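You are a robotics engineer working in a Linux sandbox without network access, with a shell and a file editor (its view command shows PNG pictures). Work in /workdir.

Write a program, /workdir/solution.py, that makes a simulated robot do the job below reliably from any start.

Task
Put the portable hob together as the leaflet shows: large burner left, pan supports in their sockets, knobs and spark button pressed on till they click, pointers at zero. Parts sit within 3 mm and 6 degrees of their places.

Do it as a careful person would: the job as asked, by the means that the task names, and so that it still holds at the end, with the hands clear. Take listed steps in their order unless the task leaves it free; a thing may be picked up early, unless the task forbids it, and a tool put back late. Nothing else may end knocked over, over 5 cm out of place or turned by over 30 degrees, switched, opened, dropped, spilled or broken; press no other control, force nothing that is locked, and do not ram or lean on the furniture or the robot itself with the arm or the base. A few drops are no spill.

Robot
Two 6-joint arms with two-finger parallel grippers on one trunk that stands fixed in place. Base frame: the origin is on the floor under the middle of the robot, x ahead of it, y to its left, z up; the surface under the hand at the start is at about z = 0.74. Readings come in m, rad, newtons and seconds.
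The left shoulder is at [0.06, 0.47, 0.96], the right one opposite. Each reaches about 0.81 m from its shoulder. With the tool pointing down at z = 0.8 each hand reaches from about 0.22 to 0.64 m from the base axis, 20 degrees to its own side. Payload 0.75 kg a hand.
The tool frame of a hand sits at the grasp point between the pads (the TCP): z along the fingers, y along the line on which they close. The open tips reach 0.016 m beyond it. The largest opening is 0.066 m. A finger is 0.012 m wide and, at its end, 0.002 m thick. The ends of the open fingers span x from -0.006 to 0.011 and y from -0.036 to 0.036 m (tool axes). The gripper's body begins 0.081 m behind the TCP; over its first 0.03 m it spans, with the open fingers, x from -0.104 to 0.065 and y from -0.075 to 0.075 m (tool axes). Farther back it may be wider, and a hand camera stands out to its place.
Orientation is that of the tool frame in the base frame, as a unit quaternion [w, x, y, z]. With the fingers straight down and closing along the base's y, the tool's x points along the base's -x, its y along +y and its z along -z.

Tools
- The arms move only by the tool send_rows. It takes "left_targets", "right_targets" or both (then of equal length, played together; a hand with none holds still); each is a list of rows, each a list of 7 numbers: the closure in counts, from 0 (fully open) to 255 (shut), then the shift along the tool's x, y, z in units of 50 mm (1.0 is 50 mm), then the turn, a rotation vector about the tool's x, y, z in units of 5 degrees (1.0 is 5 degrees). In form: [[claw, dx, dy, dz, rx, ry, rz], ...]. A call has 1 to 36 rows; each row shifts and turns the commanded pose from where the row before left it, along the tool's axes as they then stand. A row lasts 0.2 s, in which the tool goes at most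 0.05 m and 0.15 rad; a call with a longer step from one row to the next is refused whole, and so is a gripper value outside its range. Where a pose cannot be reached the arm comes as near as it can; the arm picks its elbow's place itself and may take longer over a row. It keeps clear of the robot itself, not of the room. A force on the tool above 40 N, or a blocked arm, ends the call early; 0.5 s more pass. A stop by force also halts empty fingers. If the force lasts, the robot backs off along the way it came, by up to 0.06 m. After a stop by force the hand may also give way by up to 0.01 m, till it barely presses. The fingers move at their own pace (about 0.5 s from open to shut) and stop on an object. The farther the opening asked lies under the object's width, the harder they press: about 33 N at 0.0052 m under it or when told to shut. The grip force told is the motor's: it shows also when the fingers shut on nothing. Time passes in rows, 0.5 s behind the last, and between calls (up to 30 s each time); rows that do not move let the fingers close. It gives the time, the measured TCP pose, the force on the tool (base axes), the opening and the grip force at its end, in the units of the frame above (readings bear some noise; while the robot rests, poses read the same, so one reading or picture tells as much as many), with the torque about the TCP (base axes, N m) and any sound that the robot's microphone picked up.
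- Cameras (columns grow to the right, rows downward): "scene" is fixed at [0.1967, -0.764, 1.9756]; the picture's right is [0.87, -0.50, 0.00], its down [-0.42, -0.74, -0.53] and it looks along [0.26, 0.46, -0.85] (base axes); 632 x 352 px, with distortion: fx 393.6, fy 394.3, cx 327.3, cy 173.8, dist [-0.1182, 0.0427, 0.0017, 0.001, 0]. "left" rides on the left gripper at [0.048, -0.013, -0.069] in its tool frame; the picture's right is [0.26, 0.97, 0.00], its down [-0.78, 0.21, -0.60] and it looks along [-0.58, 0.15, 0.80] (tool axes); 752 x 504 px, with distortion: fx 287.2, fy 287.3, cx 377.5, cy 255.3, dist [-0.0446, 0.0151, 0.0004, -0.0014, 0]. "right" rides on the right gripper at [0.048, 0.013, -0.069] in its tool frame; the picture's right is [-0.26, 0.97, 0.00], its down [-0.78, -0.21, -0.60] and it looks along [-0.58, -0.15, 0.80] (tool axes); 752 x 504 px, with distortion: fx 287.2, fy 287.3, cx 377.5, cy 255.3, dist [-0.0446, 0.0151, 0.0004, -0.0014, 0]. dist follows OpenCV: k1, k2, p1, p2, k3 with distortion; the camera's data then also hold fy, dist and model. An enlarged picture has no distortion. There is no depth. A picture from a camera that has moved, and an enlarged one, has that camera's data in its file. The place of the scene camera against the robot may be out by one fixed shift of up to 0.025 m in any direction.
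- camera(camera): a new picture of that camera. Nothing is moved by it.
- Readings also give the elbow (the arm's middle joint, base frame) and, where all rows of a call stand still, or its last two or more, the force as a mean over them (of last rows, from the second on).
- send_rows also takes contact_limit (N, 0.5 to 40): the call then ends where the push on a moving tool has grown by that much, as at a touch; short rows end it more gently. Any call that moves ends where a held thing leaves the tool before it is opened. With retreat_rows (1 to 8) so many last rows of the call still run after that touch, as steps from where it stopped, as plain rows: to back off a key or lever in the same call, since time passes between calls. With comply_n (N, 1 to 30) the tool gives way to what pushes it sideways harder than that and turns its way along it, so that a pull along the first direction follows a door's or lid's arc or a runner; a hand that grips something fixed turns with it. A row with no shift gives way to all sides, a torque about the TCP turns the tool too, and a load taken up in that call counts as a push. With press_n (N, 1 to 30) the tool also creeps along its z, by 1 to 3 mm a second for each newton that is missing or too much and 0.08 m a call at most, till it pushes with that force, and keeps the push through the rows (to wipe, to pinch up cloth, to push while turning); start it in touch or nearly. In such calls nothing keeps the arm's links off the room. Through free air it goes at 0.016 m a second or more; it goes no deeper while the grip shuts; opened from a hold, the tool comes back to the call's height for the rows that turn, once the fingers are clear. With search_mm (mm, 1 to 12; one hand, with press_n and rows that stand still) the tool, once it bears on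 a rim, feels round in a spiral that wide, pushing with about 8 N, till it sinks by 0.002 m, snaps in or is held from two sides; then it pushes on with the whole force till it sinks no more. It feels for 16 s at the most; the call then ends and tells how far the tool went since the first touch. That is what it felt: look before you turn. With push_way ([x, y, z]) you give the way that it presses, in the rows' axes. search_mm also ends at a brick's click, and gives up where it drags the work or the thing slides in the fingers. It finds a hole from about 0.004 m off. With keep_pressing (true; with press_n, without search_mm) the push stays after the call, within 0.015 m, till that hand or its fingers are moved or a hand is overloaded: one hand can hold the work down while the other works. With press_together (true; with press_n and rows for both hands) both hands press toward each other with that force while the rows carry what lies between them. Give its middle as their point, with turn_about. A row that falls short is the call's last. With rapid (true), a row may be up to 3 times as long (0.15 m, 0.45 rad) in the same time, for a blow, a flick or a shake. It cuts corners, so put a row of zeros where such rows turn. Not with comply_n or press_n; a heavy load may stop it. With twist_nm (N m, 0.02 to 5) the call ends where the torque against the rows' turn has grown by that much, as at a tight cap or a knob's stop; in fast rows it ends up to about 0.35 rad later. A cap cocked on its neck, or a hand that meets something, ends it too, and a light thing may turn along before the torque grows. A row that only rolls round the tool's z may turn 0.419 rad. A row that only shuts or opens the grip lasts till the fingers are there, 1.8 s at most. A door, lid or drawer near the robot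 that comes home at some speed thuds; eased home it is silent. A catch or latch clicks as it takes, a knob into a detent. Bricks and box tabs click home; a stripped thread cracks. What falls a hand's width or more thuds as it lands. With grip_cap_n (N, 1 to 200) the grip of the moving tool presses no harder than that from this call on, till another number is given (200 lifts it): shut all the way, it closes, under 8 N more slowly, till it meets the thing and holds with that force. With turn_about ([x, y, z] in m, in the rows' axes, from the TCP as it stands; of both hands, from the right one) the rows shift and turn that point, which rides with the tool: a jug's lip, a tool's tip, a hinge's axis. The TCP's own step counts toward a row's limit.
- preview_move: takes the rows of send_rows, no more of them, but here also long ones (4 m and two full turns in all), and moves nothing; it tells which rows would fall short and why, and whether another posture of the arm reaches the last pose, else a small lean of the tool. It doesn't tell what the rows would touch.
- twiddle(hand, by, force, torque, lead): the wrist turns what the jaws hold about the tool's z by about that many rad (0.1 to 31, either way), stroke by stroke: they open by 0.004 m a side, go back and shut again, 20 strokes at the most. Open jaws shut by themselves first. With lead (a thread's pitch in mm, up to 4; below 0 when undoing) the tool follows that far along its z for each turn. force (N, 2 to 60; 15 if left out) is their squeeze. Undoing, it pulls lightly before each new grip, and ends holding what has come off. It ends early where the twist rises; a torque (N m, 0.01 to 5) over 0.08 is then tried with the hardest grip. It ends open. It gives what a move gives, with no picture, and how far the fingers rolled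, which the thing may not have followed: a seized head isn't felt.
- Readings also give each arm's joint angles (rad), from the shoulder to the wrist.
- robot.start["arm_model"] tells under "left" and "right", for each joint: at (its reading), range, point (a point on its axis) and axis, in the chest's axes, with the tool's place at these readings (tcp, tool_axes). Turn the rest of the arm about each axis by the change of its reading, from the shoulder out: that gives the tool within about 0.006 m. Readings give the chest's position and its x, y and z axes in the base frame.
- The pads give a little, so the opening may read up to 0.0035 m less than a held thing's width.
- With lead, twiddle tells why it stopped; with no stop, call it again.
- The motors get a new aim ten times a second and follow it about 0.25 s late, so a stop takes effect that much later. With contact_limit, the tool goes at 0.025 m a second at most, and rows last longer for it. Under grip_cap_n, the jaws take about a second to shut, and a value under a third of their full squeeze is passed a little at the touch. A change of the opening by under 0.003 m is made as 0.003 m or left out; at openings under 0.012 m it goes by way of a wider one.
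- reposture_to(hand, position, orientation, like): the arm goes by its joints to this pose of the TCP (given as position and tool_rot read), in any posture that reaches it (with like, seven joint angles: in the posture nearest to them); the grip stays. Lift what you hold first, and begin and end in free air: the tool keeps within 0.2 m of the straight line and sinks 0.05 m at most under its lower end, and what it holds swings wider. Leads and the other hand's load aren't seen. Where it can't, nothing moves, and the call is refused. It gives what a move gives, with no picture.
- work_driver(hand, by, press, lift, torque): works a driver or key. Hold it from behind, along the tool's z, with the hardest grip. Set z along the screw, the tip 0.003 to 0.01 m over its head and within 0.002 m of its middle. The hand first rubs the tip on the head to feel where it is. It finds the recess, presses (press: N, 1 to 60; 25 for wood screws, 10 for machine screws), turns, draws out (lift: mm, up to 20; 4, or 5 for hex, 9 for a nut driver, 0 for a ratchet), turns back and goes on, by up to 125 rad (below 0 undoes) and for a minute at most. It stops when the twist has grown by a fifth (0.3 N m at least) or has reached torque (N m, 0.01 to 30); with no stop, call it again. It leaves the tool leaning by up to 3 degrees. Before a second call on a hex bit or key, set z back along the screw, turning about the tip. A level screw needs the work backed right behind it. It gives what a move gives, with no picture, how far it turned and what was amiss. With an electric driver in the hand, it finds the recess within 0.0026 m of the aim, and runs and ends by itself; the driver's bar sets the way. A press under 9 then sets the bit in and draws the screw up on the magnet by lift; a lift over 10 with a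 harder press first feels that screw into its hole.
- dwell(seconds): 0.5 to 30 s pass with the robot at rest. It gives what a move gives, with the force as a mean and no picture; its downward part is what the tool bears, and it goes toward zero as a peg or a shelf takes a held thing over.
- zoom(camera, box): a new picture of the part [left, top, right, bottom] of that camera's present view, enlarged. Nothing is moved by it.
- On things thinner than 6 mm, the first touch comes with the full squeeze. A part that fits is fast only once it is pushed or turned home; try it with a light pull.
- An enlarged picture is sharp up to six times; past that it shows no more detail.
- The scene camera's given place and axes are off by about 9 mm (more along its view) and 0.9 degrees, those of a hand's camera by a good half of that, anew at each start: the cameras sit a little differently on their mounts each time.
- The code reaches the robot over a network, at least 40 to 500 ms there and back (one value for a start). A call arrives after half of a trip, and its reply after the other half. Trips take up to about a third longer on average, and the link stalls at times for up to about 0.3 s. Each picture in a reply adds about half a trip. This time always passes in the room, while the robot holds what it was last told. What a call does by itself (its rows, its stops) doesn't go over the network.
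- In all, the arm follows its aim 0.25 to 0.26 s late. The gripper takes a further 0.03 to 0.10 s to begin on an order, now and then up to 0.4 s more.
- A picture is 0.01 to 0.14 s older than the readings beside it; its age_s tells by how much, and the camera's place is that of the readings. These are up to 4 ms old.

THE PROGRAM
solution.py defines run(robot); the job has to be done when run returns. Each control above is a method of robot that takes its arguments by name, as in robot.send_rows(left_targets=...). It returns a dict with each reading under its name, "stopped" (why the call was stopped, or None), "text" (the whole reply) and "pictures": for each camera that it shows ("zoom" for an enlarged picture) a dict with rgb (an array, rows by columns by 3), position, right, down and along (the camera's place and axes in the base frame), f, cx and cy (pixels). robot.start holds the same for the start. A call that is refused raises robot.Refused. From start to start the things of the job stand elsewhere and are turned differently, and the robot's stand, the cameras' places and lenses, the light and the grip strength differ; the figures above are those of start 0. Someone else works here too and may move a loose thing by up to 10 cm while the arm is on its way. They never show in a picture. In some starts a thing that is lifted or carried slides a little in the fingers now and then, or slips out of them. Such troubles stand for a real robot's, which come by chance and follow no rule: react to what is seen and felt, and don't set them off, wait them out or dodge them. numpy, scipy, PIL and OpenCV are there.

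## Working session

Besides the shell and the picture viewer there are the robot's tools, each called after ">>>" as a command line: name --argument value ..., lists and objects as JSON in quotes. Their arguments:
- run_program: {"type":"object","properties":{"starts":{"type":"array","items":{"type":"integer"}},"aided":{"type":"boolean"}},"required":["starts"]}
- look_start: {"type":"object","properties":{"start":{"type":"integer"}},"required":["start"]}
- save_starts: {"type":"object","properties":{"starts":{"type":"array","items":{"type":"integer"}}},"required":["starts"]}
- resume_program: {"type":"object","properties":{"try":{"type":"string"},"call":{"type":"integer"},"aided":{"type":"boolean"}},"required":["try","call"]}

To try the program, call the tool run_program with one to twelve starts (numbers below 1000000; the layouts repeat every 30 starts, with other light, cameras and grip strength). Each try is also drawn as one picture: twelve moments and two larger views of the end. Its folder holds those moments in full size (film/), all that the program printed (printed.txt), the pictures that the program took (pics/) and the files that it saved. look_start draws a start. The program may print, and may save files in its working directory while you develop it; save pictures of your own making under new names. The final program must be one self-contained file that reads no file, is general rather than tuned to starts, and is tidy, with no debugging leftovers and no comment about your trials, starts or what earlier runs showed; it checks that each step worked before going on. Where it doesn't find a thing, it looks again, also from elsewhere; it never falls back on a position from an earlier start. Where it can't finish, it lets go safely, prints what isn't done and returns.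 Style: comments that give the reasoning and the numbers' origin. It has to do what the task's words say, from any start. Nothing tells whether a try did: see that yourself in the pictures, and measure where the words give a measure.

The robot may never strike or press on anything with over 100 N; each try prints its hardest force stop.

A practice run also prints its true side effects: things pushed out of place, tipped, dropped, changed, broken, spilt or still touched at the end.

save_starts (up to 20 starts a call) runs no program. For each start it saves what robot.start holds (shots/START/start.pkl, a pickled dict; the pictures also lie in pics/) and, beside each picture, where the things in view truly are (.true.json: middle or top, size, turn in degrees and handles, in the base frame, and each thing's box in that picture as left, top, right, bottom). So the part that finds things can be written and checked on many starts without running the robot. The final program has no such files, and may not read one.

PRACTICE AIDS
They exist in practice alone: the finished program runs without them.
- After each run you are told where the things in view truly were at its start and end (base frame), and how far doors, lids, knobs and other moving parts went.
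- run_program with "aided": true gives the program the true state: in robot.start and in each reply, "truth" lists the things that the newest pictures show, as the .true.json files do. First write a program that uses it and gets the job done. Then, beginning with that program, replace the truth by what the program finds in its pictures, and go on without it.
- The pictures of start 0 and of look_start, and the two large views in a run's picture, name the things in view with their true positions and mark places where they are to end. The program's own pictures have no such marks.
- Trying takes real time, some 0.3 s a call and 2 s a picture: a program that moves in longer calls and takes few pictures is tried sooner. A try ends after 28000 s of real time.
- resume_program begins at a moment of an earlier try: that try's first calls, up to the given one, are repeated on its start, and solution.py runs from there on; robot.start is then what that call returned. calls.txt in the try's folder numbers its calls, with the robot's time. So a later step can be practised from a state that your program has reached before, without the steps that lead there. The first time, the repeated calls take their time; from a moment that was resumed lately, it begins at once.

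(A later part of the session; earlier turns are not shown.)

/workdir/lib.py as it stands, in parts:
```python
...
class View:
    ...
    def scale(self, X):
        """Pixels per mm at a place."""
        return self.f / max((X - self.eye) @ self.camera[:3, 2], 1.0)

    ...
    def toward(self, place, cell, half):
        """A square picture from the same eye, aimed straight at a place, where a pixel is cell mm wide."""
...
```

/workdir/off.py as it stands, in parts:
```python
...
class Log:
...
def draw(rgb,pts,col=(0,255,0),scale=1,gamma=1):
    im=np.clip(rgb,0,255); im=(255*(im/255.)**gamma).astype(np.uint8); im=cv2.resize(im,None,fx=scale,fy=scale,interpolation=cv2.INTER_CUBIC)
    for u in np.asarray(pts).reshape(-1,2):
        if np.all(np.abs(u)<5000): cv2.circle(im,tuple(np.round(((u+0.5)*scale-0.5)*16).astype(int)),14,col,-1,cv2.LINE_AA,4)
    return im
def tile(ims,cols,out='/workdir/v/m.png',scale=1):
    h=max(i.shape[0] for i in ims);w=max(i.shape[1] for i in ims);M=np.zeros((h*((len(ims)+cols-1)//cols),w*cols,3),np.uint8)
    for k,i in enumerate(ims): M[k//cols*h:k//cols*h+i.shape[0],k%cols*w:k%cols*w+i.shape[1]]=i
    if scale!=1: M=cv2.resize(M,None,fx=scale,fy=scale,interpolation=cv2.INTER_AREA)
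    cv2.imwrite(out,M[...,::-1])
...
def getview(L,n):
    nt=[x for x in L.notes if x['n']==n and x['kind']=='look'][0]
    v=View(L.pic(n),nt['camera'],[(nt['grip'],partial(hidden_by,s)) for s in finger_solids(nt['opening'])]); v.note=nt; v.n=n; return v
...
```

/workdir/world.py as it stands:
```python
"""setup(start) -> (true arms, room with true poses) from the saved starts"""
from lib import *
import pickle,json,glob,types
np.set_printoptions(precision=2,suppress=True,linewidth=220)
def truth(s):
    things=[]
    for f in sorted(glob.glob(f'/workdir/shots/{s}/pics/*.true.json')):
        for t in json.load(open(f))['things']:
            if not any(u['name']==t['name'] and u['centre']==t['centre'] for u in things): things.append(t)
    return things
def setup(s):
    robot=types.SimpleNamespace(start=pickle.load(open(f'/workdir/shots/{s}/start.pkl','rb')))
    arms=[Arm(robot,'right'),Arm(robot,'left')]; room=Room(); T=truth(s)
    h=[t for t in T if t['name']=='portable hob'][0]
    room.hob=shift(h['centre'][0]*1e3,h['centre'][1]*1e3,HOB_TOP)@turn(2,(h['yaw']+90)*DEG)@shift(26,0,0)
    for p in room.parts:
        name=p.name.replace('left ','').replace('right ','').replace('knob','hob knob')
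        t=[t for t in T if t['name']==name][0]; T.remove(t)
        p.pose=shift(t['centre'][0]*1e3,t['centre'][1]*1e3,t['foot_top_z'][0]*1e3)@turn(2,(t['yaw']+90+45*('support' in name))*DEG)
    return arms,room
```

```bash
cd /workdir && cat harness.py; cat mock.py; cat off.py; ls runs | tail -70 | tr '\n' ' '
```

```text
# ======== development harness (not part of the final program)
import pickle, sys, time, traceback, os
np.set_printoptions(precision=2, suppress=True, linewidth=220)
class Rec:
    def __init__(s, robot, n0=0):
        s.r=robot; s.start=robot.start; s.Refused=robot.Refused; s.log=[]; s.n=n0; s.notes=[]
    def __getattr__(s, name):
        f=getattr(s.r,name)
        def call(**kw):
            s.n+=1
            rep=f(**kw)
            slim=dict(rep); slim['pictures']={k:{a:b for a,b in p.items() if a!='rgb'} for k,p in (rep.get('pictures') or {}).items()}
            s.log.append((s.n,name,kw,slim))
            if name not in('zoom','camera'):
                extra=[l for l in rep['text'].split('\n') if l and not l.startswith(('left_','right_','chest','time')) and 'joints allow' not in l and 'stops so far' not in l and l!=rep['stopped']]
                if extra or rep['stopped']: print('  call',s.n,name,rep['stopped'],extra)
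            return rep
        return call
def note(robot,**kw): robot.notes.append(dict(n=robot.n,**kw))
def dev(main,robot,n0=0):
    out=sys.stdout; sys.stdout=open('log.txt','w',buffering=1); rec=Rec(robot,n0); t=time.process_time()
    try: main(rec)
    except BaseException as e: traceback.print_exc(file=sys.stdout); print(repr(e),file=out)
    finally:
        st={k:v for k,v in rec.start.items() if k!='pictures'}; st['pictures']={k:{a:(b if a!='rgb' else np.zeros(b.shape[:2]+(0,))) for a,b in p.items()} for k,p in (rec.start.get('pictures') or {}).items()}
        pickle.dump(dict(start=st,log=rec.log,notes=rec.notes),open('log.pkl','wb'))
        print('calls',rec.n,'cpu',round(time.process_time()-t),file=out); sys.stdout.close(); sys.stdout=out

def instrument(rec):
    """log fits and moves"""
    G=globals(); st={}
    def wrapm(cls,name,after):
        f=getattr(cls,name)
        def g(self,*a,**k):
            r=f(self,*a,**k); after(self,r,*a,**k); return r
        setattr(cls,name,g)
    def T(): return 'n%d t%.0f'%(rec.n,next((l[3]['time_s'] for l in rec.log[::-1] if 'time_s' in l[3]),0))
    def looked(arm,v,*a,**k):
        st['v']=v; st['n']=rec.n; note(rec,kind='look',side=arm.side,camera=v.camera,grip=arm.grip,opening=arm.opening,q=arm.q,hob=st['job'].room.hob if 'job' in st else None,held=arm.held)
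    wrapm(Arm,'look',looked)
    def fitted(fit,r,view,model,start,*a,**k):
        name=type(model.__self__).__name__+str(int(model.__self__.radius)) if hasattr(model,'__self__') else model.__name__
        caller=[f.name for f in traceback.extract_stack()]
        if 'spot_aslant' in caller or 'agreed' in caller: return
        o=fit.outline(); quiet='spot' in caller
        note(rec,kind='fit',name=name,pose=fit.pose,start=start,support=fit.support,count=fit.count,pix=st['v'].project(o[:,:3]),spot=quiet)
        if 'locate_held' in caller: rec.notes.pop()
        elif 'spot' not in caller:
            d=vector_of(inv(start)@fit.pose); print(T(),'  fit',name,'sup %.2f n %d'%(fit.support,fit.count),'d',np.round(d[:3]/DEG,1),np.round(d[3:],1))
    wrapm(Fit,'__init__',fitted)
    lh=G['locate_held']
    def locate_held(view,kind,start,grip,carried):
        fit=lh(view,kind,start,grip,carried)
        name=type(kind).__name__+str(int(kind.radius)); o=fit.outline(); d=vector_of(inv(grip)@fit.pose@inv(start)@grip)
        note(rec,kind='fit',name=name,pose=fit.pose,start=start,support=fit.support,count=fit.count,pix=st['v'].project(o[:,:3]),spot=False,held=True)
        print(T(),'  held',name,'sup %.2f n %d'%(fit.support,fit.count),'d',np.round(d[:3]/DEG,1),np.round(d[3:],1)); return fit
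    G['locate_held']=locate_held
    ff=Arm.follow
    def follow(arm,path,*a,**k):
        q0=arm.q; r=ff(arm,path,*a,**k); e=arm.grip[:3,3]-arm.grip_at(path[-1])[:3,3]
        print(T(),'  mv',arm.side[0],len(path),'by',np.round(arm.grip_at(path[-1])[:3,3]-arm.grip_at(q0)[:3,3],1),'err',np.round(e,1),'dq',np.round(1e3*(arm.q-path[-1])).astype(int),'F',np.round(arm.force).astype(int),'w %.1f'%arm.opening); return r
    Arm.follow=follow
    wrapm(Arm,'push',lambda arm,r,q,f:print(T(),' push',f,arm.grip[:3,3],arm.force))
    wrapm(Arm,'set_opening',lambda arm,r,*a,**k:print(T(),' opening',a,'%.1f'%arm.opening,arm.reply[arm.side+'_grasp_force']))
    wrapm(Job,'calibrate',lambda j,r,arm:print(T(),'CAL',arm.side,arm.errors[:10]/DEG,arm.errors[10:13],arm.errors[13:16]/DEG,arm.errors[16:],vector_of(j.room.hob)))
    wrapm(Job,'take_stock',lambda j,r,v:print(T(),'stock',[(p.name,np.round(p.pose[:3,3]).tolist(),round(yaw_of(p.pose)/DEG)) for p in j.room.parts if p.pose is not None and not p.fitted and st.get(p.name) is not p.pose and not st.update({p.name:p.pose})]))
    def routed(j,r,p):
        f=lambda G:'az%4.0f lean%3.0f %s'%(np.arctan2(G[1,2],G[0,2])/DEG,np.arccos(-G[2,2])/DEG,'top' if G[2,0]>0 else 'bot')
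        print(T(),'ROUTE',p.name,r[2].side,f(p.pose@r[0]),'->',f(j.room.hob@r[3]@r[1]),r[3][:3,3])
    wrapm(Job,'route',routed)
    wrapm(Job,'see_held',lambda j,seat,g:print(T(),' held vs seat',np.round(vector_of(inv(seat[0])@j.load.pose)*([1/DEG]*3+[1]*3),1)))
    wrapm(Job,'is_seated',lambda j,r,p:print(T(),'SEATED?',p.name,r,None if p.pose is None else np.round(np.array(offset(j.room.hob@p.seat,p.pose,p.kind))*[1,1,1/DEG],1)))
    wrapm(Job,'go_over',lambda j,r,arm,p,*a:print(T(),'GO_OVER',arm.side,p.round(),r))
    sv=Job.survey
    def survey(j,part,guess):
        n0=rec.n; others=[(p.name,p.pose) for p in j.room.others(part)]; r=sv(j,part,guess); ns=[x['n'] for x in rec.notes if x['kind']=='look' and x['n']>n0]
        name={'Liner':'drip liner','Support':'pan support','Knob':'hob knob'}.get(type(part.kind).__name__,part.name); mid=lambda P:apply(P,part.kind.height/2*UP)
        tr=[t for l in rec.log if l[0] in ns for t in l[3].get('truth') or [] if t['name']==name]
        t=min(tr,key=lambda t:norm(np.array(t['centre'])*1e3-mid(guess))) if tr else None
        d=lambda P:'%s tilt %.0f az %.0f'%(mid(P).round(),tilt_of(P)/DEG,np.arctan2(P[1,2],P[0,2])/DEG)
        print(T(),'SURVEY',part.name,ns,'guess',d(guess),'->',r and d(part.pose),'| true',t and ((np.array(t['centre'])*1e3).round(),t['tilt']))
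        note(rec,kind='survey',name=part.name,views=ns,guess=guess,pose=part.pose,truth=t,hob=j.room.hob,others=others); return r
    Job.survey=survey
    wrapm(Room,'move_hob',lambda room,r,h:print(T(),'HOB MOVED',vector_of(h)))
    wrapm(Job,'prepare',lambda j,r:checkpoint(j,rec))
    wrapm(Job,'install',lambda j,r,p:checkpoint(j,rec))
    ji=Job.__init__
    def init(j,*a): ji(j,*a); st['job']=j
    Job.__init__=init
    return st
def checkpoint(job,rec):
    for a in job.arms: a.robot=None
    open('ck%d.pkl'%rec.n,'wb').write(pickle.dumps(freeze(job)))
    for a in job.arms: a.robot=rec
    print('CHECKPOINT',rec.n)
def freeze(job):
    arms=[{k:v for k,v in a.__dict__.items() if k not in('robot','reply')} for a in job.arms]
    parts=[{k:v for k,v in p.__dict__.items() if k not in('kind','seat')} for p in job.room.parts]
    return dict(arms=arms,parts=parts,hob=job.room.hob,out=[job.arms.index(a) for a in job.out],arm=job.arms.index(job.arm))
def thaw(rec,folder,n):
    import glob
    d=glob.glob('/workdir/runs/'+folder+'*')[0]; x=pickle.load(open(d+'/ck%d.pkl'%n,'rb'))
    real=rec.start; rec.start=pickle.load(open(d+'/log.pkl','rb'))['start']; job=Job(rec); rec.n=n
    for a,v in zip(job.arms,x['arms']): a.__dict__.update(v); a.reply=real
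    for p,v in zip(job.room.parts,x['parts']): p.__dict__.update(v)
    job.room.hob=x['hob']; job.out=[job.arms[i] for i in x['out']]; job.arm=job.arms[x['arm']]
    return job
START=int(os.getcwd().rsplit('start',1)[1].split('_')[0]) if 'start' in os.getcwd() else -1
"""python mock.py START : runs solution.py against a fake robot with stubbed vision"""
import sys,os,pickle,json,numpy as np,types
sys.path.insert(0,'/workdir')
from world import setup
s=int(sys.argv[1]); d=f'/tmp/mock/m_start{s}'; os.makedirs(d,exist_ok=True)
tarms,world=setup(s); start=pickle.load(open(f'/workdir/shots/{s}/start.pkl','rb'))
os.chdir(d); S=types.ModuleType('S'); exec(compile(open('/workdir/solution.py').read(),'solution.py','exec'),S.__dict__)
from lib import *
import inspect,textwrap
exec(textwrap.dedent(inspect.getsource(Arm.inverse)).replace('a + b - 6','a + b - .5').replace('def inverse','def inverse2')); Arm.inverse=inverse2
rng=np.random.default_rng(s); opts=sys.argv[2:]
class Fake:
    class Refused(Exception): pass
    def __init__(r):
        r.start=start; r.A={a.side:a for a in tarms}; r.t=0; r.hold={}; r.worst=99; r.pics=0; r.calls=0
        for a in tarms: a.cmd=a.forward(a.q); a.w=66; a.lag=np.array([0,19,12,0,2,0])/1e3
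    def reply(r,stopped=None,text=''):
        o=dict(stopped=stopped,text=text,time_s=r.t,pictures={},heard=text[7:] or None)
        for k,a in r.A.items(): o.update({k+'_joint angles':np.insert(a.signs*a.q,2,0),k+'_width':a.w/1e3,k+'_ft_force':[0,0,0],k+'_grasp_force':0})
        return o
    def go(r,a,j):
        c,short=a.inverse(a.cmd); c=c+j; old=a.q; lv=a.levers(a.q); pl=a.PLAY+a.PLAY_PER_LEVER*abs(lv); a.q=np.clip(a.q,c+a.SAG*lv-pl,c+a.SAG*lv+pl)
        if np.abs(a.q-old).max()>0.4: print('MOCK joint jump',a.q,old)
        h=r.hold.get(a.side)
        if h:
            p,T=h; p.pose=a.grip@T
            for other in world.parts:
                seat=world.hob@other.seat
                if type(other.kind) is type(p.kind) and norm(seat[:2,3]-p.pose[:2,3])<25 and p.pose[2,3]<seat[2,3]-.3:
                    a.q=a.aim(a.grip[:3,3]+seat[:3,3]-p.pose[:3,3]); p.pose=a.grip@T
        near=min(world.parts,key=lambda p:norm(p.pose[:2,3]-a.grip[:2,3])-(44 if p.kind.radius>50 else 0))
        c=world.clearance(apply(a.grip,hand_points(a.w)),h[0] if h else near).min()
        if c<0: print('MOCK touch %.1f'%c,a.side,a.grip[:3,3].round())
    def send_rows(r,**k):
        side='left' if 'left_targets' in k else 'right'; a=r.A[side]; rows=np.array(k[side+'_targets']); r.calls+=1
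        assert 1<=len(rows)<=36 and norm(rows[:,1:4]).max()<=1 and norm(rows[:,4:]).max()*5*DEG<=.15 and np.isfinite(rows).all()
        j=rng.normal(size=6)*[1,1,2,2,2,2]/1e3; r.t+=.75+.2*len(rows); text=''
        for row in rows:
            want=66*(1-row[0]/255); h=r.hold.get(side)
            if h and want>h[0].kind.width+1:
                p=h[0]; p.pose=upright(p.pose); del r.hold[side]; h=None
            if not h and want<1 and a.w>want+1:
                for p in world.parts:
                    g=apply(inv(p.pose),a.grip[:3,3]); r0=51 if p.kind.radius==57.5 else 44 if p.kind.radius==71 else 0
                    if abs(norm(g[:2])-r0)<4 and abs(g[2]-p.kind.grip_height)<5: h=r.hold[side]=(p,inv(a.grip)@p.pose)
            a.w=h[0].kind.width-.5 if h else want
            a.cmd=a.cmd@pose_of(np.r_[row[4:]*5*DEG,row[1:4]*50]); r.go(a,j)
            if h and h[0].kind.clicks and a.cmd[2,3]<a.forward(a.q)[2,3]-8: text='heard: snap'
            if h and 'drop' in opts and h[0].pose[2,3]>830 and rng.random()<.01:
                p=h[0]; T=upright(p.pose); on=np.all(np.abs(apply(inv(world.hob),T[:3,3])-HOB_MIDDLE)[:2]<HOB_HALF[:2]); T[2,3]=HOB_TOP if on else BOARD; p.pose=T; del r.hold[side]; a.w=0
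                print('MOCK drop',p.name,T[:3,3]); return r.reply('the thing left the tool')
        return r.reply(text=text)
    def reposture_to(r,hand,position,orientation,like):
        a=r.A[hand]; a.cmd=a.forward(a.signs*np.delete(like,2)); r.go(a,0); r.t+=1; return r.reply()
    def zoom(r,camera,box):
        a=r.A[camera]; f,c,size=a.lens; assert 0<=box[0]<box[2]<=size[0] and 0<=box[1]<box[3]<=size[1],box
        r.cam=a.camera_at(a.q); k=size[0]/(box[2]-box[0]); r.t+=.4; r.pics+=1
        return dict(pictures=dict(zoom=dict(rgb=np.zeros((size[1],size[0],3),np.uint8),f=f*k,cx=(c[0]-box[0])*k,cy=(c[1]-box[1])*k)))
def same(a,b): return type(a).__name__==type(b).__name__ and a.radius==b.radius
CAM={}
del S.Fit.pose
def finit(f,view,model,start,sigma,about=None,search=True):
    span=[2*max(sigma[3:])] if sigma is not None else [0]
    f.view,f.model,f.pose,f.support,f.count,f.information,f.spread=view,model,start,0,0,np.eye(6)*[1e6,1e6,1e6,9,9,9],np.ones(6)*.1
    E=CAM.setdefault(view.camera.tobytes(),view.camera@inv(r.cam))
    if hasattr(model,'__self__'):
        k=model.__self__; c=[E@p.pose for p in world.parts if same(p.kind,k) and norm((E@p.pose)[:3,3]-start[:3,3])<max(span)+5]
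        if not c: return
        n=k.symmetry; y=yaw_of(inv(c[0])@start); f.pose=c[0]@turn(2,y-wrap(y,2*np.pi/n) if n else y)
    elif model.__name__=='hob_outline': f.pose=E@world.hob
    o=f.outline(); f.count=len(o); f.support=1. if f.count>=12 else 0
S.Fit.__init__=finit
S.find_hob=lambda v:(lambda f:f if f.count>120 else None)(S.Fit(v,S.hob_outline,world.hob,None))
S.spot=lambda v,k,level:[S.Fit(v,k.outline,p.pose,None).pose for p in world.parts if same(p.kind,k) and abs(p.pose[2,3]-level)<10 and v.sees(apply(p.pose,ring_points(k.radius,k.height,16))).mean()>.8]
for K in (S.Liner,S.Head,S.Ring,S.Cap,S.Support,S.Knob,S.Button): K.plausible=lambda *a:True
S.spot_aslant=lambda v,*a:[CAM.setdefault(v.camera.tobytes(),v.camera@inv(r.cam))][:0]
S.headings=lambda v,k,T:T
r=Fake(); S.run(r)
ok=[p.name for p in world.parts if not any(same(q.kind,p.kind) and norm((world.hob@p.seat)[:3,3]-q.pose[:3,3])<3 and abs(offset(world.hob@p.seat,q.pose,p.kind)[2])<.1 for q in world.parts)]
print('start',s,'time %.0f calls %d pics %d'%(r.t,r.calls,r.pics),'not seated:',ok)
from lib import *
import pickle,json,os,glob
np.set_printoptions(precision=2,suppress=True,linewidth=220)
class Log:
    def __init__(s,d):
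        s.d=d if os.path.isdir(d) else glob.glob(f'/workdir/runs/{d}*')[0]; x=pickle.load(open(s.d+'/log.pkl','rb')); s.start=x['start']; s.log=x['log']; s.notes=x['notes']; s.by={l[0]:l for l in s.log}
        s.files=sorted(glob.glob(s.d+'/pics/*_zoom.png'),key=lambda f:int(f.split('/')[-1].split('_')[0])); zs=[l[0] for l in s.log if l[1]=='zoom']; s.file=dict(zip(zs,s.files[-len(zs):] if zs else []))
    def pic(s,n):
        p=dict(s.by[n][3]['pictures']['zoom']); p['rgb']=cv2.imread(s.file[n])[...,::-1].copy(); return p
def draw(rgb,pts,col=(0,255,0),scale=1,gamma=1):
    im=np.clip(rgb,0,255); im=(255*(im/255.)**gamma).astype(np.uint8); im=cv2.resize(im,None,fx=scale,fy=scale,interpolation=cv2.INTER_CUBIC)
    for u in np.asarray(pts).reshape(-1,2):
        if np.all(np.abs(u)<5000): cv2.circle(im,tuple(np.round(((u+0.5)*scale-0.5)*16).astype(int)),14,col,-1,cv2.LINE_AA,4)
    return im
def tile(ims,cols,out='/workdir/v/m.png',scale=1):
    h=max(i.shape[0] for i in ims);w=max(i.shape[1] for i in ims);M=np.zeros((h*((len(ims)+cols-1)//cols),w*cols,3),np.uint8)
    for k,i in enumerate(ims): M[k//cols*h:k//cols*h+i.shape[0],k%cols*w:k%cols*w+i.shape[1]]=i
    if scale!=1: M=cv2.resize(M,None,fx=scale,fy=scale,interpolation=cv2.INTER_AREA)
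    cv2.imwrite(out,M[...,::-1])
def fitshape(views,shape,x0,free,reach=(3,2,1.5),show=True):
    """views: (view,pose); shape(x,eye)->outline; returns x"""
    x=np.array(x0,float); free=np.array(free)
    for rc in reach:
        data=[]
        for v,T in views:
            eye=apply(inv(T),v.eye); o=moved(T,shape(x,eye)); m=v.sees(o[:,:3])
            if m.sum()<6: continue
            pix,n,clear=v.edges(o[m],rc); m[m]=clear; data.append((v,T,eye,m,pix[clear],n[clear]))
        def res(y):
            z=x.copy(); z[free]=y
            return np.concatenate([np.sum((v.project(apply(T,shape(z,eye)[m,:3]))-pix)*n,1) for v,T,eye,m,pix,n in data])
        s=least_squares(res,x[free],loss='cauchy',f_scale=.4,diff_step=1e-4,x_scale=1); x[free]=s.x
    if show: print(x,'n',len(s.fun),'inl %.2f'%np.mean(np.abs(s.fun)<.8),'med %.2f'%np.median(np.abs(s.fun)))
    return x
def getview(L,n):
    nt=[x for x in L.notes if x['n']==n and x['kind']=='look'][0]
    v=View(L.pic(n),nt['camera'],[(nt['grip'],partial(hidden_by,s)) for s in finger_solids(nt['opening'])]); v.note=nt; v.n=n; return v
KINDS={type(p.kind).__name__+str(int(p.kind.radius)):p.kind for p in kit()}
def fitsof(runs,name,spot=False,minsup=0):
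    for r in runs:
        for d in sorted(glob.glob('/workdir/runs/'+r+'*')):
            L=Log(d); last={}
            for nt in L.notes:
                if nt['kind']=='fit' and nt['name']==name and nt['spot']==spot and nt['support']>=minsup: last[nt['n'],tuple(np.round(nt['pose'][:2,3]/30)) if spot else 0]=nt
            for (n,_),nt in last.items():
                v=getview(L,n); v.tag=os.path.basename(d)[4:]+':%d'%n; yield v,nt
def show(v,fit,text='',crop=True):
    o=fit.outline(); u=v.project(o[:,:3]); rgb=v.rgb
    k=1
    if crop and len(u):
        c=(u.max(0)+u.min(0))/2; h=max(np.ptp(u,axis=0).max()*.62,20); k=190/h
        rgb=cv2.warpAffine(rgb,np.array([[k,0,190-k*c[0]],[0,k,190-k*c[1]]]),(380,380),flags=cv2.INTER_CUBIC); u=(u-c)*k+190
    im=draw(rgb,u,gamma=.7); cv2.putText(im,'%s %.2f %d %s'%(getattr(v,'tag',''),fit.support,fit.count,text),(4,16),0,.5,(255,255,0),1,cv2.LINE_AA); return im
def bundle(items,shape,x0,level,yaw=False,sharp=3,rounds=3,names=None,zs=1.):
    """items: (view,start); shape(x,eye)->outline with fixed length or (outline,mask)"""
    from scipy.sparse import lil_matrix
    x=np.array(x0,float); items=[(v.reduced(sharp/v.scale(T[:3,3])),shift(T[0,3],T[1,3],level)@turn(2,yaw_of(T))) for v,T in items]
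    sig=np.array([.006,.006,.1 if yaw else 1e-3,5,5,zs])
    def sh(x,e):
        o=shape(x,e); return o if isinstance(o,tuple) else (o,np.ones(len(o),bool))
    for r in range(rounds):
        fits=[Fit(v,lambda e:(lambda o,m:o[m])(*sh(x,e)),T,sig*[1,1,.5,.6,.6,1]) for v,T in items]; data=[]
        for (v,T),f in zip(items,fits):
            if f.support<(.3 if r==0 else .5): continue
            e=apply(inv(f.pose),v.eye); o,m=sh(x,e); o=moved(f.pose,o); m=m&v.sees(o[:,:3]); pix,n,c=v.edges(o[m],4 if r==0 else 2.5); m[m]=c; data.append((v,T,vector_of(inv(T)@f.pose),e,m,pix[c],n[c]))
        def res(y):
            out=[]
            for i,(v,T,_,e,m,pix,n) in enumerate(data):
                p=y[len(x)+6*i:][:6]; out+=[np.sum((v.project(apply(T@pose_of(p),sh(y[:len(x)],e)[0][m,:3]))-pix)*n,1),p/sig*.6]
            return np.concatenate(out)
        S=lil_matrix((sum(d[4].sum()+6 for d in data),len(x)+6*len(data))); S[:,:len(x)]=1; k=0
        for i,d in enumerate(data): n=d[4].sum()+6; S[k:k+n,len(x)+6*i:len(x)+6*i+6]=1; k+=n
        s=least_squares(res,np.r_[x,np.concatenate([d[2] for d in data])],jac_sparsity=S,loss='soft_l1',f_scale=.5,x_scale='jac',max_nfev=25); x=s.x[:len(x)]
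    print(' '.join('%s=%.2f'%a for a in zip(names.split(),x)),'| views',len(data),'med %.2f'%np.median(np.abs(s.fun)),'sup',np.round(np.percentile([f.support for f in fits],[0,25,50]),2),'z sd %.2f'%np.std(s.x[len(x)+5::6]))
    return x,[(v,f) for (v,T),f in zip(items,fits)]
def items(name,runs=['014']): return [(v,nt['pose'] if nt['support']>.6 else nt['start']) for v,nt in fitsof(runs,name)]
020_start26 020_start27 020_start28 020_start29 021_start30 021_start31 021_start32 021_start33 021_start34 021_start35 021_start36 021_start37 021_start38 021_start41 021_start42 021_start43 022_start0 022_start1 022_start3 022_start4 022_start5 022_start6 023_start34 023_start35 023_start42 023_start7 024_start44 024_start45 024_start46 024_start47 024_start48 024_start49 024_start50 024_start51 024_start52 024_start53 024_start54 024_start55 025_start0 025_start1 025_start2 025_start3 026_start100 026_start101 026_start102 026_start103 026_start104 026_start105 026_start106 026_start107 026_start108 026_start109 026_start110 026_start111 027_start22 027_start25 027_start8 027_start9 028_start112 028_start113 028_start114 028_start115 028_start116 028_start117 028_start118 028_start119 028_start120 028_start121 028_start122 028_start123 
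```

```bash
cd /workdir && for d in runs/0*; do r=$(basename $d); grep -h "call .*left the tool\|slipped out\|shifted too far" $d/log.txt 2>/dev/null | grep -v INJECT | cut -c1-90 | sed "s/^/$r /"; done | head -40; echo; grep -H "DROPPED" runs/0*/log.txt | sed 's/runs.//; s/.log.txt:DROPPED//' | awk '{r=$1; $1=""; print $0, r}' | sed 's/ at \[.*tilt/ tilt/' | sort | cut -c1-120 | head -120
```

```text
015_start1   call 85 send_rows stopped in row 5 (right hand): the held thing left the tool; the comma
016_start1   call 207 send_rows stopped in row 5 (right hand): the held thing left the tool; the comm
016_start1   call 238 send_rows stopped in row 5 (right hand): the held thing left the tool; the comm
016_start2   call 58 send_rows stopped in row 5 (left hand): the held thing left the tool; the comman
016_start2   call 290 send_rows stopped in row 6 (right hand): the held thing left the tool; the comm
017_start8   call 256 send_rows stopped in row 7 (right hand): the held thing left the tool; the comm
019_start17   call 252 send_rows stopped in row 6 (right hand): the held thing left the tool; the comm
020_start29   call 182 send_rows stopped in row 5 (right hand): the held thing left the tool; the comm
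020_start29   call 233 send_rows stopped in row 5 (right hand): the held thing left the tool; the comm
021_start34   call 144 send_rows stopped in row 5 (right hand): the held thing left the tool; the comm
021_start35   call 135 send_rows stopped in row 7 (right hand): the held thing left the tool; the comm
021_start35   call 148 send_rows stopped in row 7 (right hand): the held thing left the tool; the comm
021_start35   call 161 send_rows stopped in row 9 (right hand): the held thing left the tool; the comm
021_start42   call 120 send_rows stopped in row 7 (left hand): the held thing left the tool; the comma
022_start1   call 184 send_rows stopped in row 7 (right hand): the held thing left the tool; the comm
022_start4   call 366 send_rows stopped in row 6 (right hand): the held thing left the tool; the comm
023_start34   call 63 send_rows stopped in row 5 (left hand): the held thing left the tool; the comman
023_start34   call 250 send_rows stopped in row 6 (right hand): the held thing left the tool; the comm
023_start34   call 269 send_rows stopped in row 8 (right hand): the held thing left the tool; the comm
023_start42   call 252 send_rows stopped in row 6 (right hand): the held thing left the tool; the comm
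024_start47   call 123 send_rows stopped in row 6 (left hand): the held thing left the tool; the comma
024_start51   call 144 send_rows stopped in row 9 (right hand): the held thing left the tool; the comm
025_start0   call 745 send_rows stopped in row 8 (left hand): the held thing left the tool; the comma
025_start0   call 1242 send_rows stopped in row 8 (right hand): the held thing left the tool; the com
025_start1   call 1233 send_rows stopped in row 6 (right hand): the held thing left the tool; the com

 large burner cap tilt 0 hob [-111. -237. -43.] n 304 027_start22
 large burner cap tilt 0 hob [-116. -265. -43.] n 310 027_start25
 large burner cap tilt 0 hob [-135. -246. -43.] n 320 027_start8
 large burner cap tilt', 0, 'hob', array([ -69., -249., -43.])) [343, 345, 347] 022_start1
 large burner cap tilt', 0, 'hob', array([-100., -259., -43.])) [238, 240, 242] 022_start6
 large burner cap tilt', 0, 'hob', array([-112., -247., -43.])) [228, 230, 232] 022_start5
 large burner cap tilt', 0, 'hob', array([-115., -251., -43.])) [252, 254, 256] 022_start0
 large burner cap tilt', 15, 'hob', array([ -32., -150., 11.])) [440, 442, 444] 022_start3
 large burner cap tilt', 25, 'hob', array([ -4., -24., 14.])) [240, 242, 244] 022_start4
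 large burner head tilt 0 hob [ 17. 260. -32.] n 190 027_start25
 large burner head tilt 0 hob [ 2. 241. -33.] n 183 027_start22
 large burner head tilt 0 hob [-18. 277. -32.] n 202 027_start8
 large burner head tilt 73 hob [-12. 81. 28.] n 223 023_start7
 large burner head tilt 81 hob [-41. 276. -22.] n 222 027_start9
 large burner head tilt', 0, 'hob', array([ 14., 219., -41.])) [244, 246, 248] 022_start1
 large burner head tilt', 0, 'hob', array([ 14., 294., -32.])) [163, 165, 167] 022_start3
 large burner head tilt', 0, 'hob', array([-22., 259., -17.])) [160, 162, 164] 022_start6
 large burner head tilt', 180, 'hob', array([ 91., 339., -33.])) [177, 179, 181] 022_start0
 large burner head tilt', 42, 'hob', array([ 2., 207., -36.])) [174, 176, 178] 022_start5
 large burner head tilt', 49, 'hob', array([ 15., 154., 18.])) [184, 186, 188] 022_start4
 large flame ring tilt 0 hob [ -19. -239. -41.] n 225 027_start22
 large flame ring tilt 0 hob [ -29. -260. -41.] n 231 027_start25
 large flame ring tilt 0 hob [ -51. -242. -41.] n 243 027_start8
 large flame ring tilt 59 hob [ 14. -66. 29.] n 266 027_start9
 large flame ring tilt', 0, 'hob', array([ -10., -257., -41.])) [201, 203, 205] 022_start6
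 large flame ring tilt', 0, 'hob', array([ -22., -246., -41.])) [192, 194, 196] 022_start5
 large flame ring tilt', 0, 'hob', array([ -27., -254., -41.])) [196, 198, 200] 022_start0
 large flame ring tilt', 0, 'hob', array([ -36., -250., -41.])) [404, 406, 408] 022_start3
 large flame ring tilt', 0, 'hob', array([ 3., -228., -41.])) [204, 206, 208] 022_start4
 large flame ring tilt', 22, 'hob', array([20., 28., 16.])) [285, 287, 289] 022_start1
 left drip liner tilt 0 hob [ 20. 368. -42.] n 105 027_start9
 left drip liner tilt 0 hob [ 52. 391. -42.] n 106 027_start25
 left drip liner tilt 16 hob [ 3. 104. 19.] n 109 023_start7
 left drip liner tilt', 0, 'hob', array([ 51., 437., -42.])) [123, 125, 127] 022_start1
 left drip liner tilt', 39, 'hob', array([ 60., 229., -23.])) [97, 99, 101] 022_start4
 left knob tilt 0 hob [-109. 132. 14.] n 774 027_start25
 left knob tilt 0 hob [-192. 267. -36.] n 833 027_start9
 left knob tilt 0 hob [-88. 249. -36.] n 563 027_start8
 left knob tilt 125 hob [-102. 156. 13.] n 580 027_start22
 left knob tilt', 0, 'hob', array([-32., 261., -36.])) [765, 767, 769] 022_start4
 left knob tilt', 0, 'hob', array([-56., 271., -36.])) [561, 563, 565] 022_start1
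 left knob tilt', 0, 'hob', array([-84., 282., -36.])) [443, 445, 447] 022_start5
 left knob tilt', 124, 'hob', array([ -8., 223., -37.])) [806, 808, 810] 022_start3
 left knob tilt', 125, 'hob', array([-109., 34., 13.])) [537, 539, 541] 022_start6
 left pan support tilt 0 hob [ 0. -362. -18.] n 377 027_start8
 left pan support tilt 0 hob [ 23. -388. -18.] n 580 027_start25
 left pan support tilt 0 hob [ 6. -365. -18.] n 647 027_start9
 left pan support tilt 27 hob [ 60. -141. 2.] n 382 027_start22
 left pan support tilt 36 hob [107. -69. -2.] n 339 023_start7
 left pan support tilt', 0, 'hob', array([ 14., -380., -18.])) [308, 310, 312] 022_start0
 left pan support tilt', 0, 'hob', array([ 27., -384., -18.])) [276, 278, 280] 022_start4
 left pan support tilt', 0, 'hob', array([ 33., -379., -18.])) [274, 276, 278] 022_start6
 left pan support tilt', 10, 'hob', array([ 33., -317., -10.])) [566, 568, 570] 022_start3
 left pan support tilt', 135, 'hob', array([185., -91., 15.])) [382, 384, 386] 022_start1
 left pan support tilt', 21, 'hob', array([ 62., -222., 5.])) [266, 268, 270] 022_start5
 right drip liner tilt 0 hob [ 26. 400. -42.] n 58 027_start8
 right drip liner tilt 20 hob [-38. 210. 3.] n 65 027_start22
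 right drip liner tilt', 0, 'hob', array([ 27., 389., -42.])) [57, 59, 61] 022_start6
 right drip liner tilt', 33, 'hob', array([-14., 240., -26.])) [60, 62, 64] 022_start3
 right drip liner tilt', 38, 'hob', array([-32., 234., -23.])) [60, 62, 64] 022_start0
 right knob tilt 0 hob [-117. 138. 14.] n 682 027_start25
 right knob tilt 0 hob [-158. 253. -36.] n 466 027_start22
 right knob tilt 0 hob [-190. 272. -36.] n 456 027_start8
 right knob tilt 99 hob [-119. 221. -42.] n 725 027_start9
 right knob tilt', 0, 'hob', array([-109., 178., 14.])) [389, 391, 393] 022_start0
 right knob tilt', 0, 'hob', array([-112., 218., -36.])) [646, 648, 650] 022_start4
 right knob tilt', 0, 'hob', array([-124., 179., 14.])) [356, 358, 360] 022_start5
 right knob tilt', 0, 'hob', array([-152., 289., -36.])) [651, 653, 655] 022_start3
 right knob tilt', 0, 'hob', array([-158., 297., -36.])) [474, 476, 478] 022_start1
 right knob tilt', 125, 'hob', array([-108., 34., 13.])) [351, 353, 355] 022_start6
 right pan support tilt 0 hob [-112. -299. -18.] n 417 027_start8
 right pan support tilt 0 hob [-138. -364. -18.] n 396 023_start7
 right pan support tilt 0 hob [-146. -357. -18.] n 427 027_start22
 right pan support tilt 0 hob [-147. -391. -18.] n 620 027_start25
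 right pan support tilt 0 hob [-166. -363. -18.] n 684 027_start9
 right pan support tilt', 0, 'hob', array([-101., -376., -18.])) [400, 402, 404] 022_start1
 right pan support tilt', 0, 'hob', array([-137., -384., -18.])) [312, 314, 316] 022_start6
 right pan support tilt', 0, 'hob', array([-142., -370., -18.])) [352, 354, 356] 022_start4
 right pan support tilt', 0, 'hob', array([-148., -370., -18.])) [284, 286, 288] 022_start5
 right pan support tilt', 0, 'hob', array([-155., -372., -18.])) [346, 348, 350] 022_start0
 right pan support tilt', 0, 'hob', array([-166., -370., -18.])) [583, 585, 587] 022_start3
 small burner cap tilt 0 hob [ 51. -228. -43.] n 350 027_start25
 small burner cap tilt 0 hob [ 62. -238. -43.] n 342 027_start22
 small burner cap tilt 0 hob [ 74. -256. -43.] n 300 023_start7
 small burner cap tilt', 0, 'hob', array([ -5., -86., 44.])) [361, 363, 365] 022_start1
 small burner cap tilt', 0, 'hob', array([ 59., -258., -43.])) [270, 272, 274] 022_start0
 small burner cap tilt', 16, 'hob', array([ 6., -91., 22.])) [548, 550, 552] 022_start3
 small burner cap tilt', 180, 'hob', array([ 40., -249., -43.])) [248, 250, 252] 022_start5
 small burner cap tilt', 27, 'hob', array([ -6., -87., 27.])) [256, 258, 260] 022_start6
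 small burner head tilt 0 hob [ -9. 101. 17.] n 161 027_start8
 small burner head tilt 0 hob [ 55. 219. -41.] n 158 027_start9
 small burner head tilt 0 hob [ 76. 192. 16.] n 161 023_start7
 small burner head tilt', 0, 'hob', array([ 4., 83., 17.])) [141, 143, 145] 022_start4
 small burner head tilt', 0, 'hob', array([ 56., 167., 16.])) [100, 102, 104] 022_start0
 small burner head tilt', 0, 'hob', array([-7., 95., 17.])) [203, 205, 207] 022_start1
 small burner head tilt', 21, 'hob', array([ 45., 208., -32.])) [142, 144, 146] 022_start6
 small burner head tilt', 31, 'hob', array([ 4., 84., 25.])) [119, 121, 123] 022_start3
 small flame ring tilt 0 hob [-170. -238. -41.] n 257 023_start7
 small flame ring tilt 0 hob [-170. -239. -41.] n 237 023_start7
 small flame ring tilt 0 hob [-188. -236. -41.] n 265 027_start22
 small flame ring tilt 0 hob [-205. -238. -41.] n 336 027_start9
 small flame ring tilt 0 hob [-218. -253. -41.] n 281 027_start8
 small flame ring tilt 14 hob [ -52. -156. 12.] n 270 027_start25
 small flame ring tilt', 0, 'hob', array([-147., -254., -41.])) [303, 305, 307] 022_start1
 small flame ring tilt', 0, 'hob', array([-188., -246., -41.])) [214, 216, 218] 022_start0
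 small flame ring tilt', 0, 'hob', array([-201., -245., -41.])) [422, 424, 426] 022_start3
 small flame ring tilt', 11, 'hob', array([ -0., -97., 40.])) [222, 224, 226] 022_start4
 small flame ring tilt', 180, 'hob', array([ -66., -275., -41.])) [210, 212, 214] 022_start5
 small flame ring tilt', 28, 'hob', array([ -19., -118., 18.])) [219, 221, 223] 022_start6
 spark button tilt 0 hob [-109. 290. -40.] n 730 027_start25
 spark button tilt 0 hob [-128. 313. -40.] n 536 027_start22
 spark button tilt 0 hob [-141. 311. -40.] n 522 027_start8
 spark button tilt 0 hob [-149. 311. -40.] n 791 027_start9
 spark button tilt', 0, 'hob', array([-107., 332., -40.])) [715, 717, 719] 022_start3
 spark button tilt', 0, 'hob', array([-128., 326., -40.])) [400, 402, 404] 022_start5
 spark button tilt', 0, 'hob', array([-146., 312., -40.])) [370, 372, 374] 022_start6
 spark button tilt', 0, 'hob', array([-92., 297., -40.])) [718, 720, 722] 022_start4
 spark button tilt', 90, 'hob', array([-121., 243., -40.])) [466, 468, 470] 022_start0
 spark button tilt', 90, 'hob', array([-75., 174., 9.])) [542, 544, 546] 022_start1
```

```bash
cd /workdir && for d in runs/0*; do r=$(basename $d); [ -f $d/log.txt ] && awk -v r=$r '/ROUTE/{p=$4" "$5" "$6} /ROUTE/{n++} /call .*left the tool/{print r, p}' $d/log.txt; done; echo; cat runs/0{15,16,17,18,19,20,21,22,23,24,25,27}*/log.txt | grep ROUTE | awk '{print $5,$6}' | sed 's/ left//; s/ right//' | sort | uniq -c
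```

```text
015_start1 large flame ring
016_start1 small flame ring
016_start1 large burner cap
016_start2 right drip liner
016_start2 large burner cap
017_start8 large burner cap
019_start17 small burner cap
020_start29 large flame ring
020_start29 large burner cap
021_start34 small burner head
021_start35 small burner head
021_start35 small burner head
021_start35 small burner head
021_start42 small burner head
022_start1 small burner head
022_start4 right pan support
023_start34 right drip liner
023_start34 large burner cap
023_start34 large burner cap
023_start42 small burner cap
024_start47 small burner head
024_start51 small burner head
025_start0 right drip liner
025_start0 large burner head
025_start1 large burner head

    168 burner cap
    270 burner head
     81 button
    291 drip liner
    152 flame ring
    236 knob
    165 pan support
```

```bash
cd /workdir && cat > t.py <<'EOF'
from off import *
ims=[]
for r,ns,name in (('022_start5',[210,212,214],'small flame ring'),('022_start5',[248,250,252],'small burner cap'),('022_start0',[177,179,181],'large burner head')):
    L=Log(r)
    for n in ns:
        v=getview(L,n); t=[t for t in L.by[n][3].get('truth') or [] if t['name']==name]
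        if not t: ims.append(np.zeros((380,380,3),np.uint8)); continue
        c=np.array(t[0]['centre'])*1e3
        p=v.toward(c,.25,190); im=draw(p.rgb,[],gamma=.7); cv2.putText(im,'%s %d sc %.1f'%(r,n,v.scale(c)),(4,16),0,.5,(255,255,0),1,cv2.LINE_AA); ims.append(im)
        if n==ns[0]: print(t[0])
tile(ims,3)
EOF
python t.py
```

```text
{'name': 'small flame ring', 'centre': [0.523, -0.389, 0.756], 'size': [0.044, 0.044, 0.016], 'yaw': 134.0, 'tilt': 180, 'foot_top_z': [0.748, 0.764]}
{'name': 'small burner cap', 'centre': [0.63, -0.364, 0.754], 'size': [0.044, 0.044, 0.013], 'yaw': 83.0, 'tilt': 180, 'foot_top_z': [0.748, 0.761]}
{'name': 'large burner head', 'centre': [0.654, 0.24, 0.764], 'size': [0.058, 0.058, 0.033], 'yaw': -13.0, 'tilt': 180, 'foot_top_z': [0.748, 0.781]}
```

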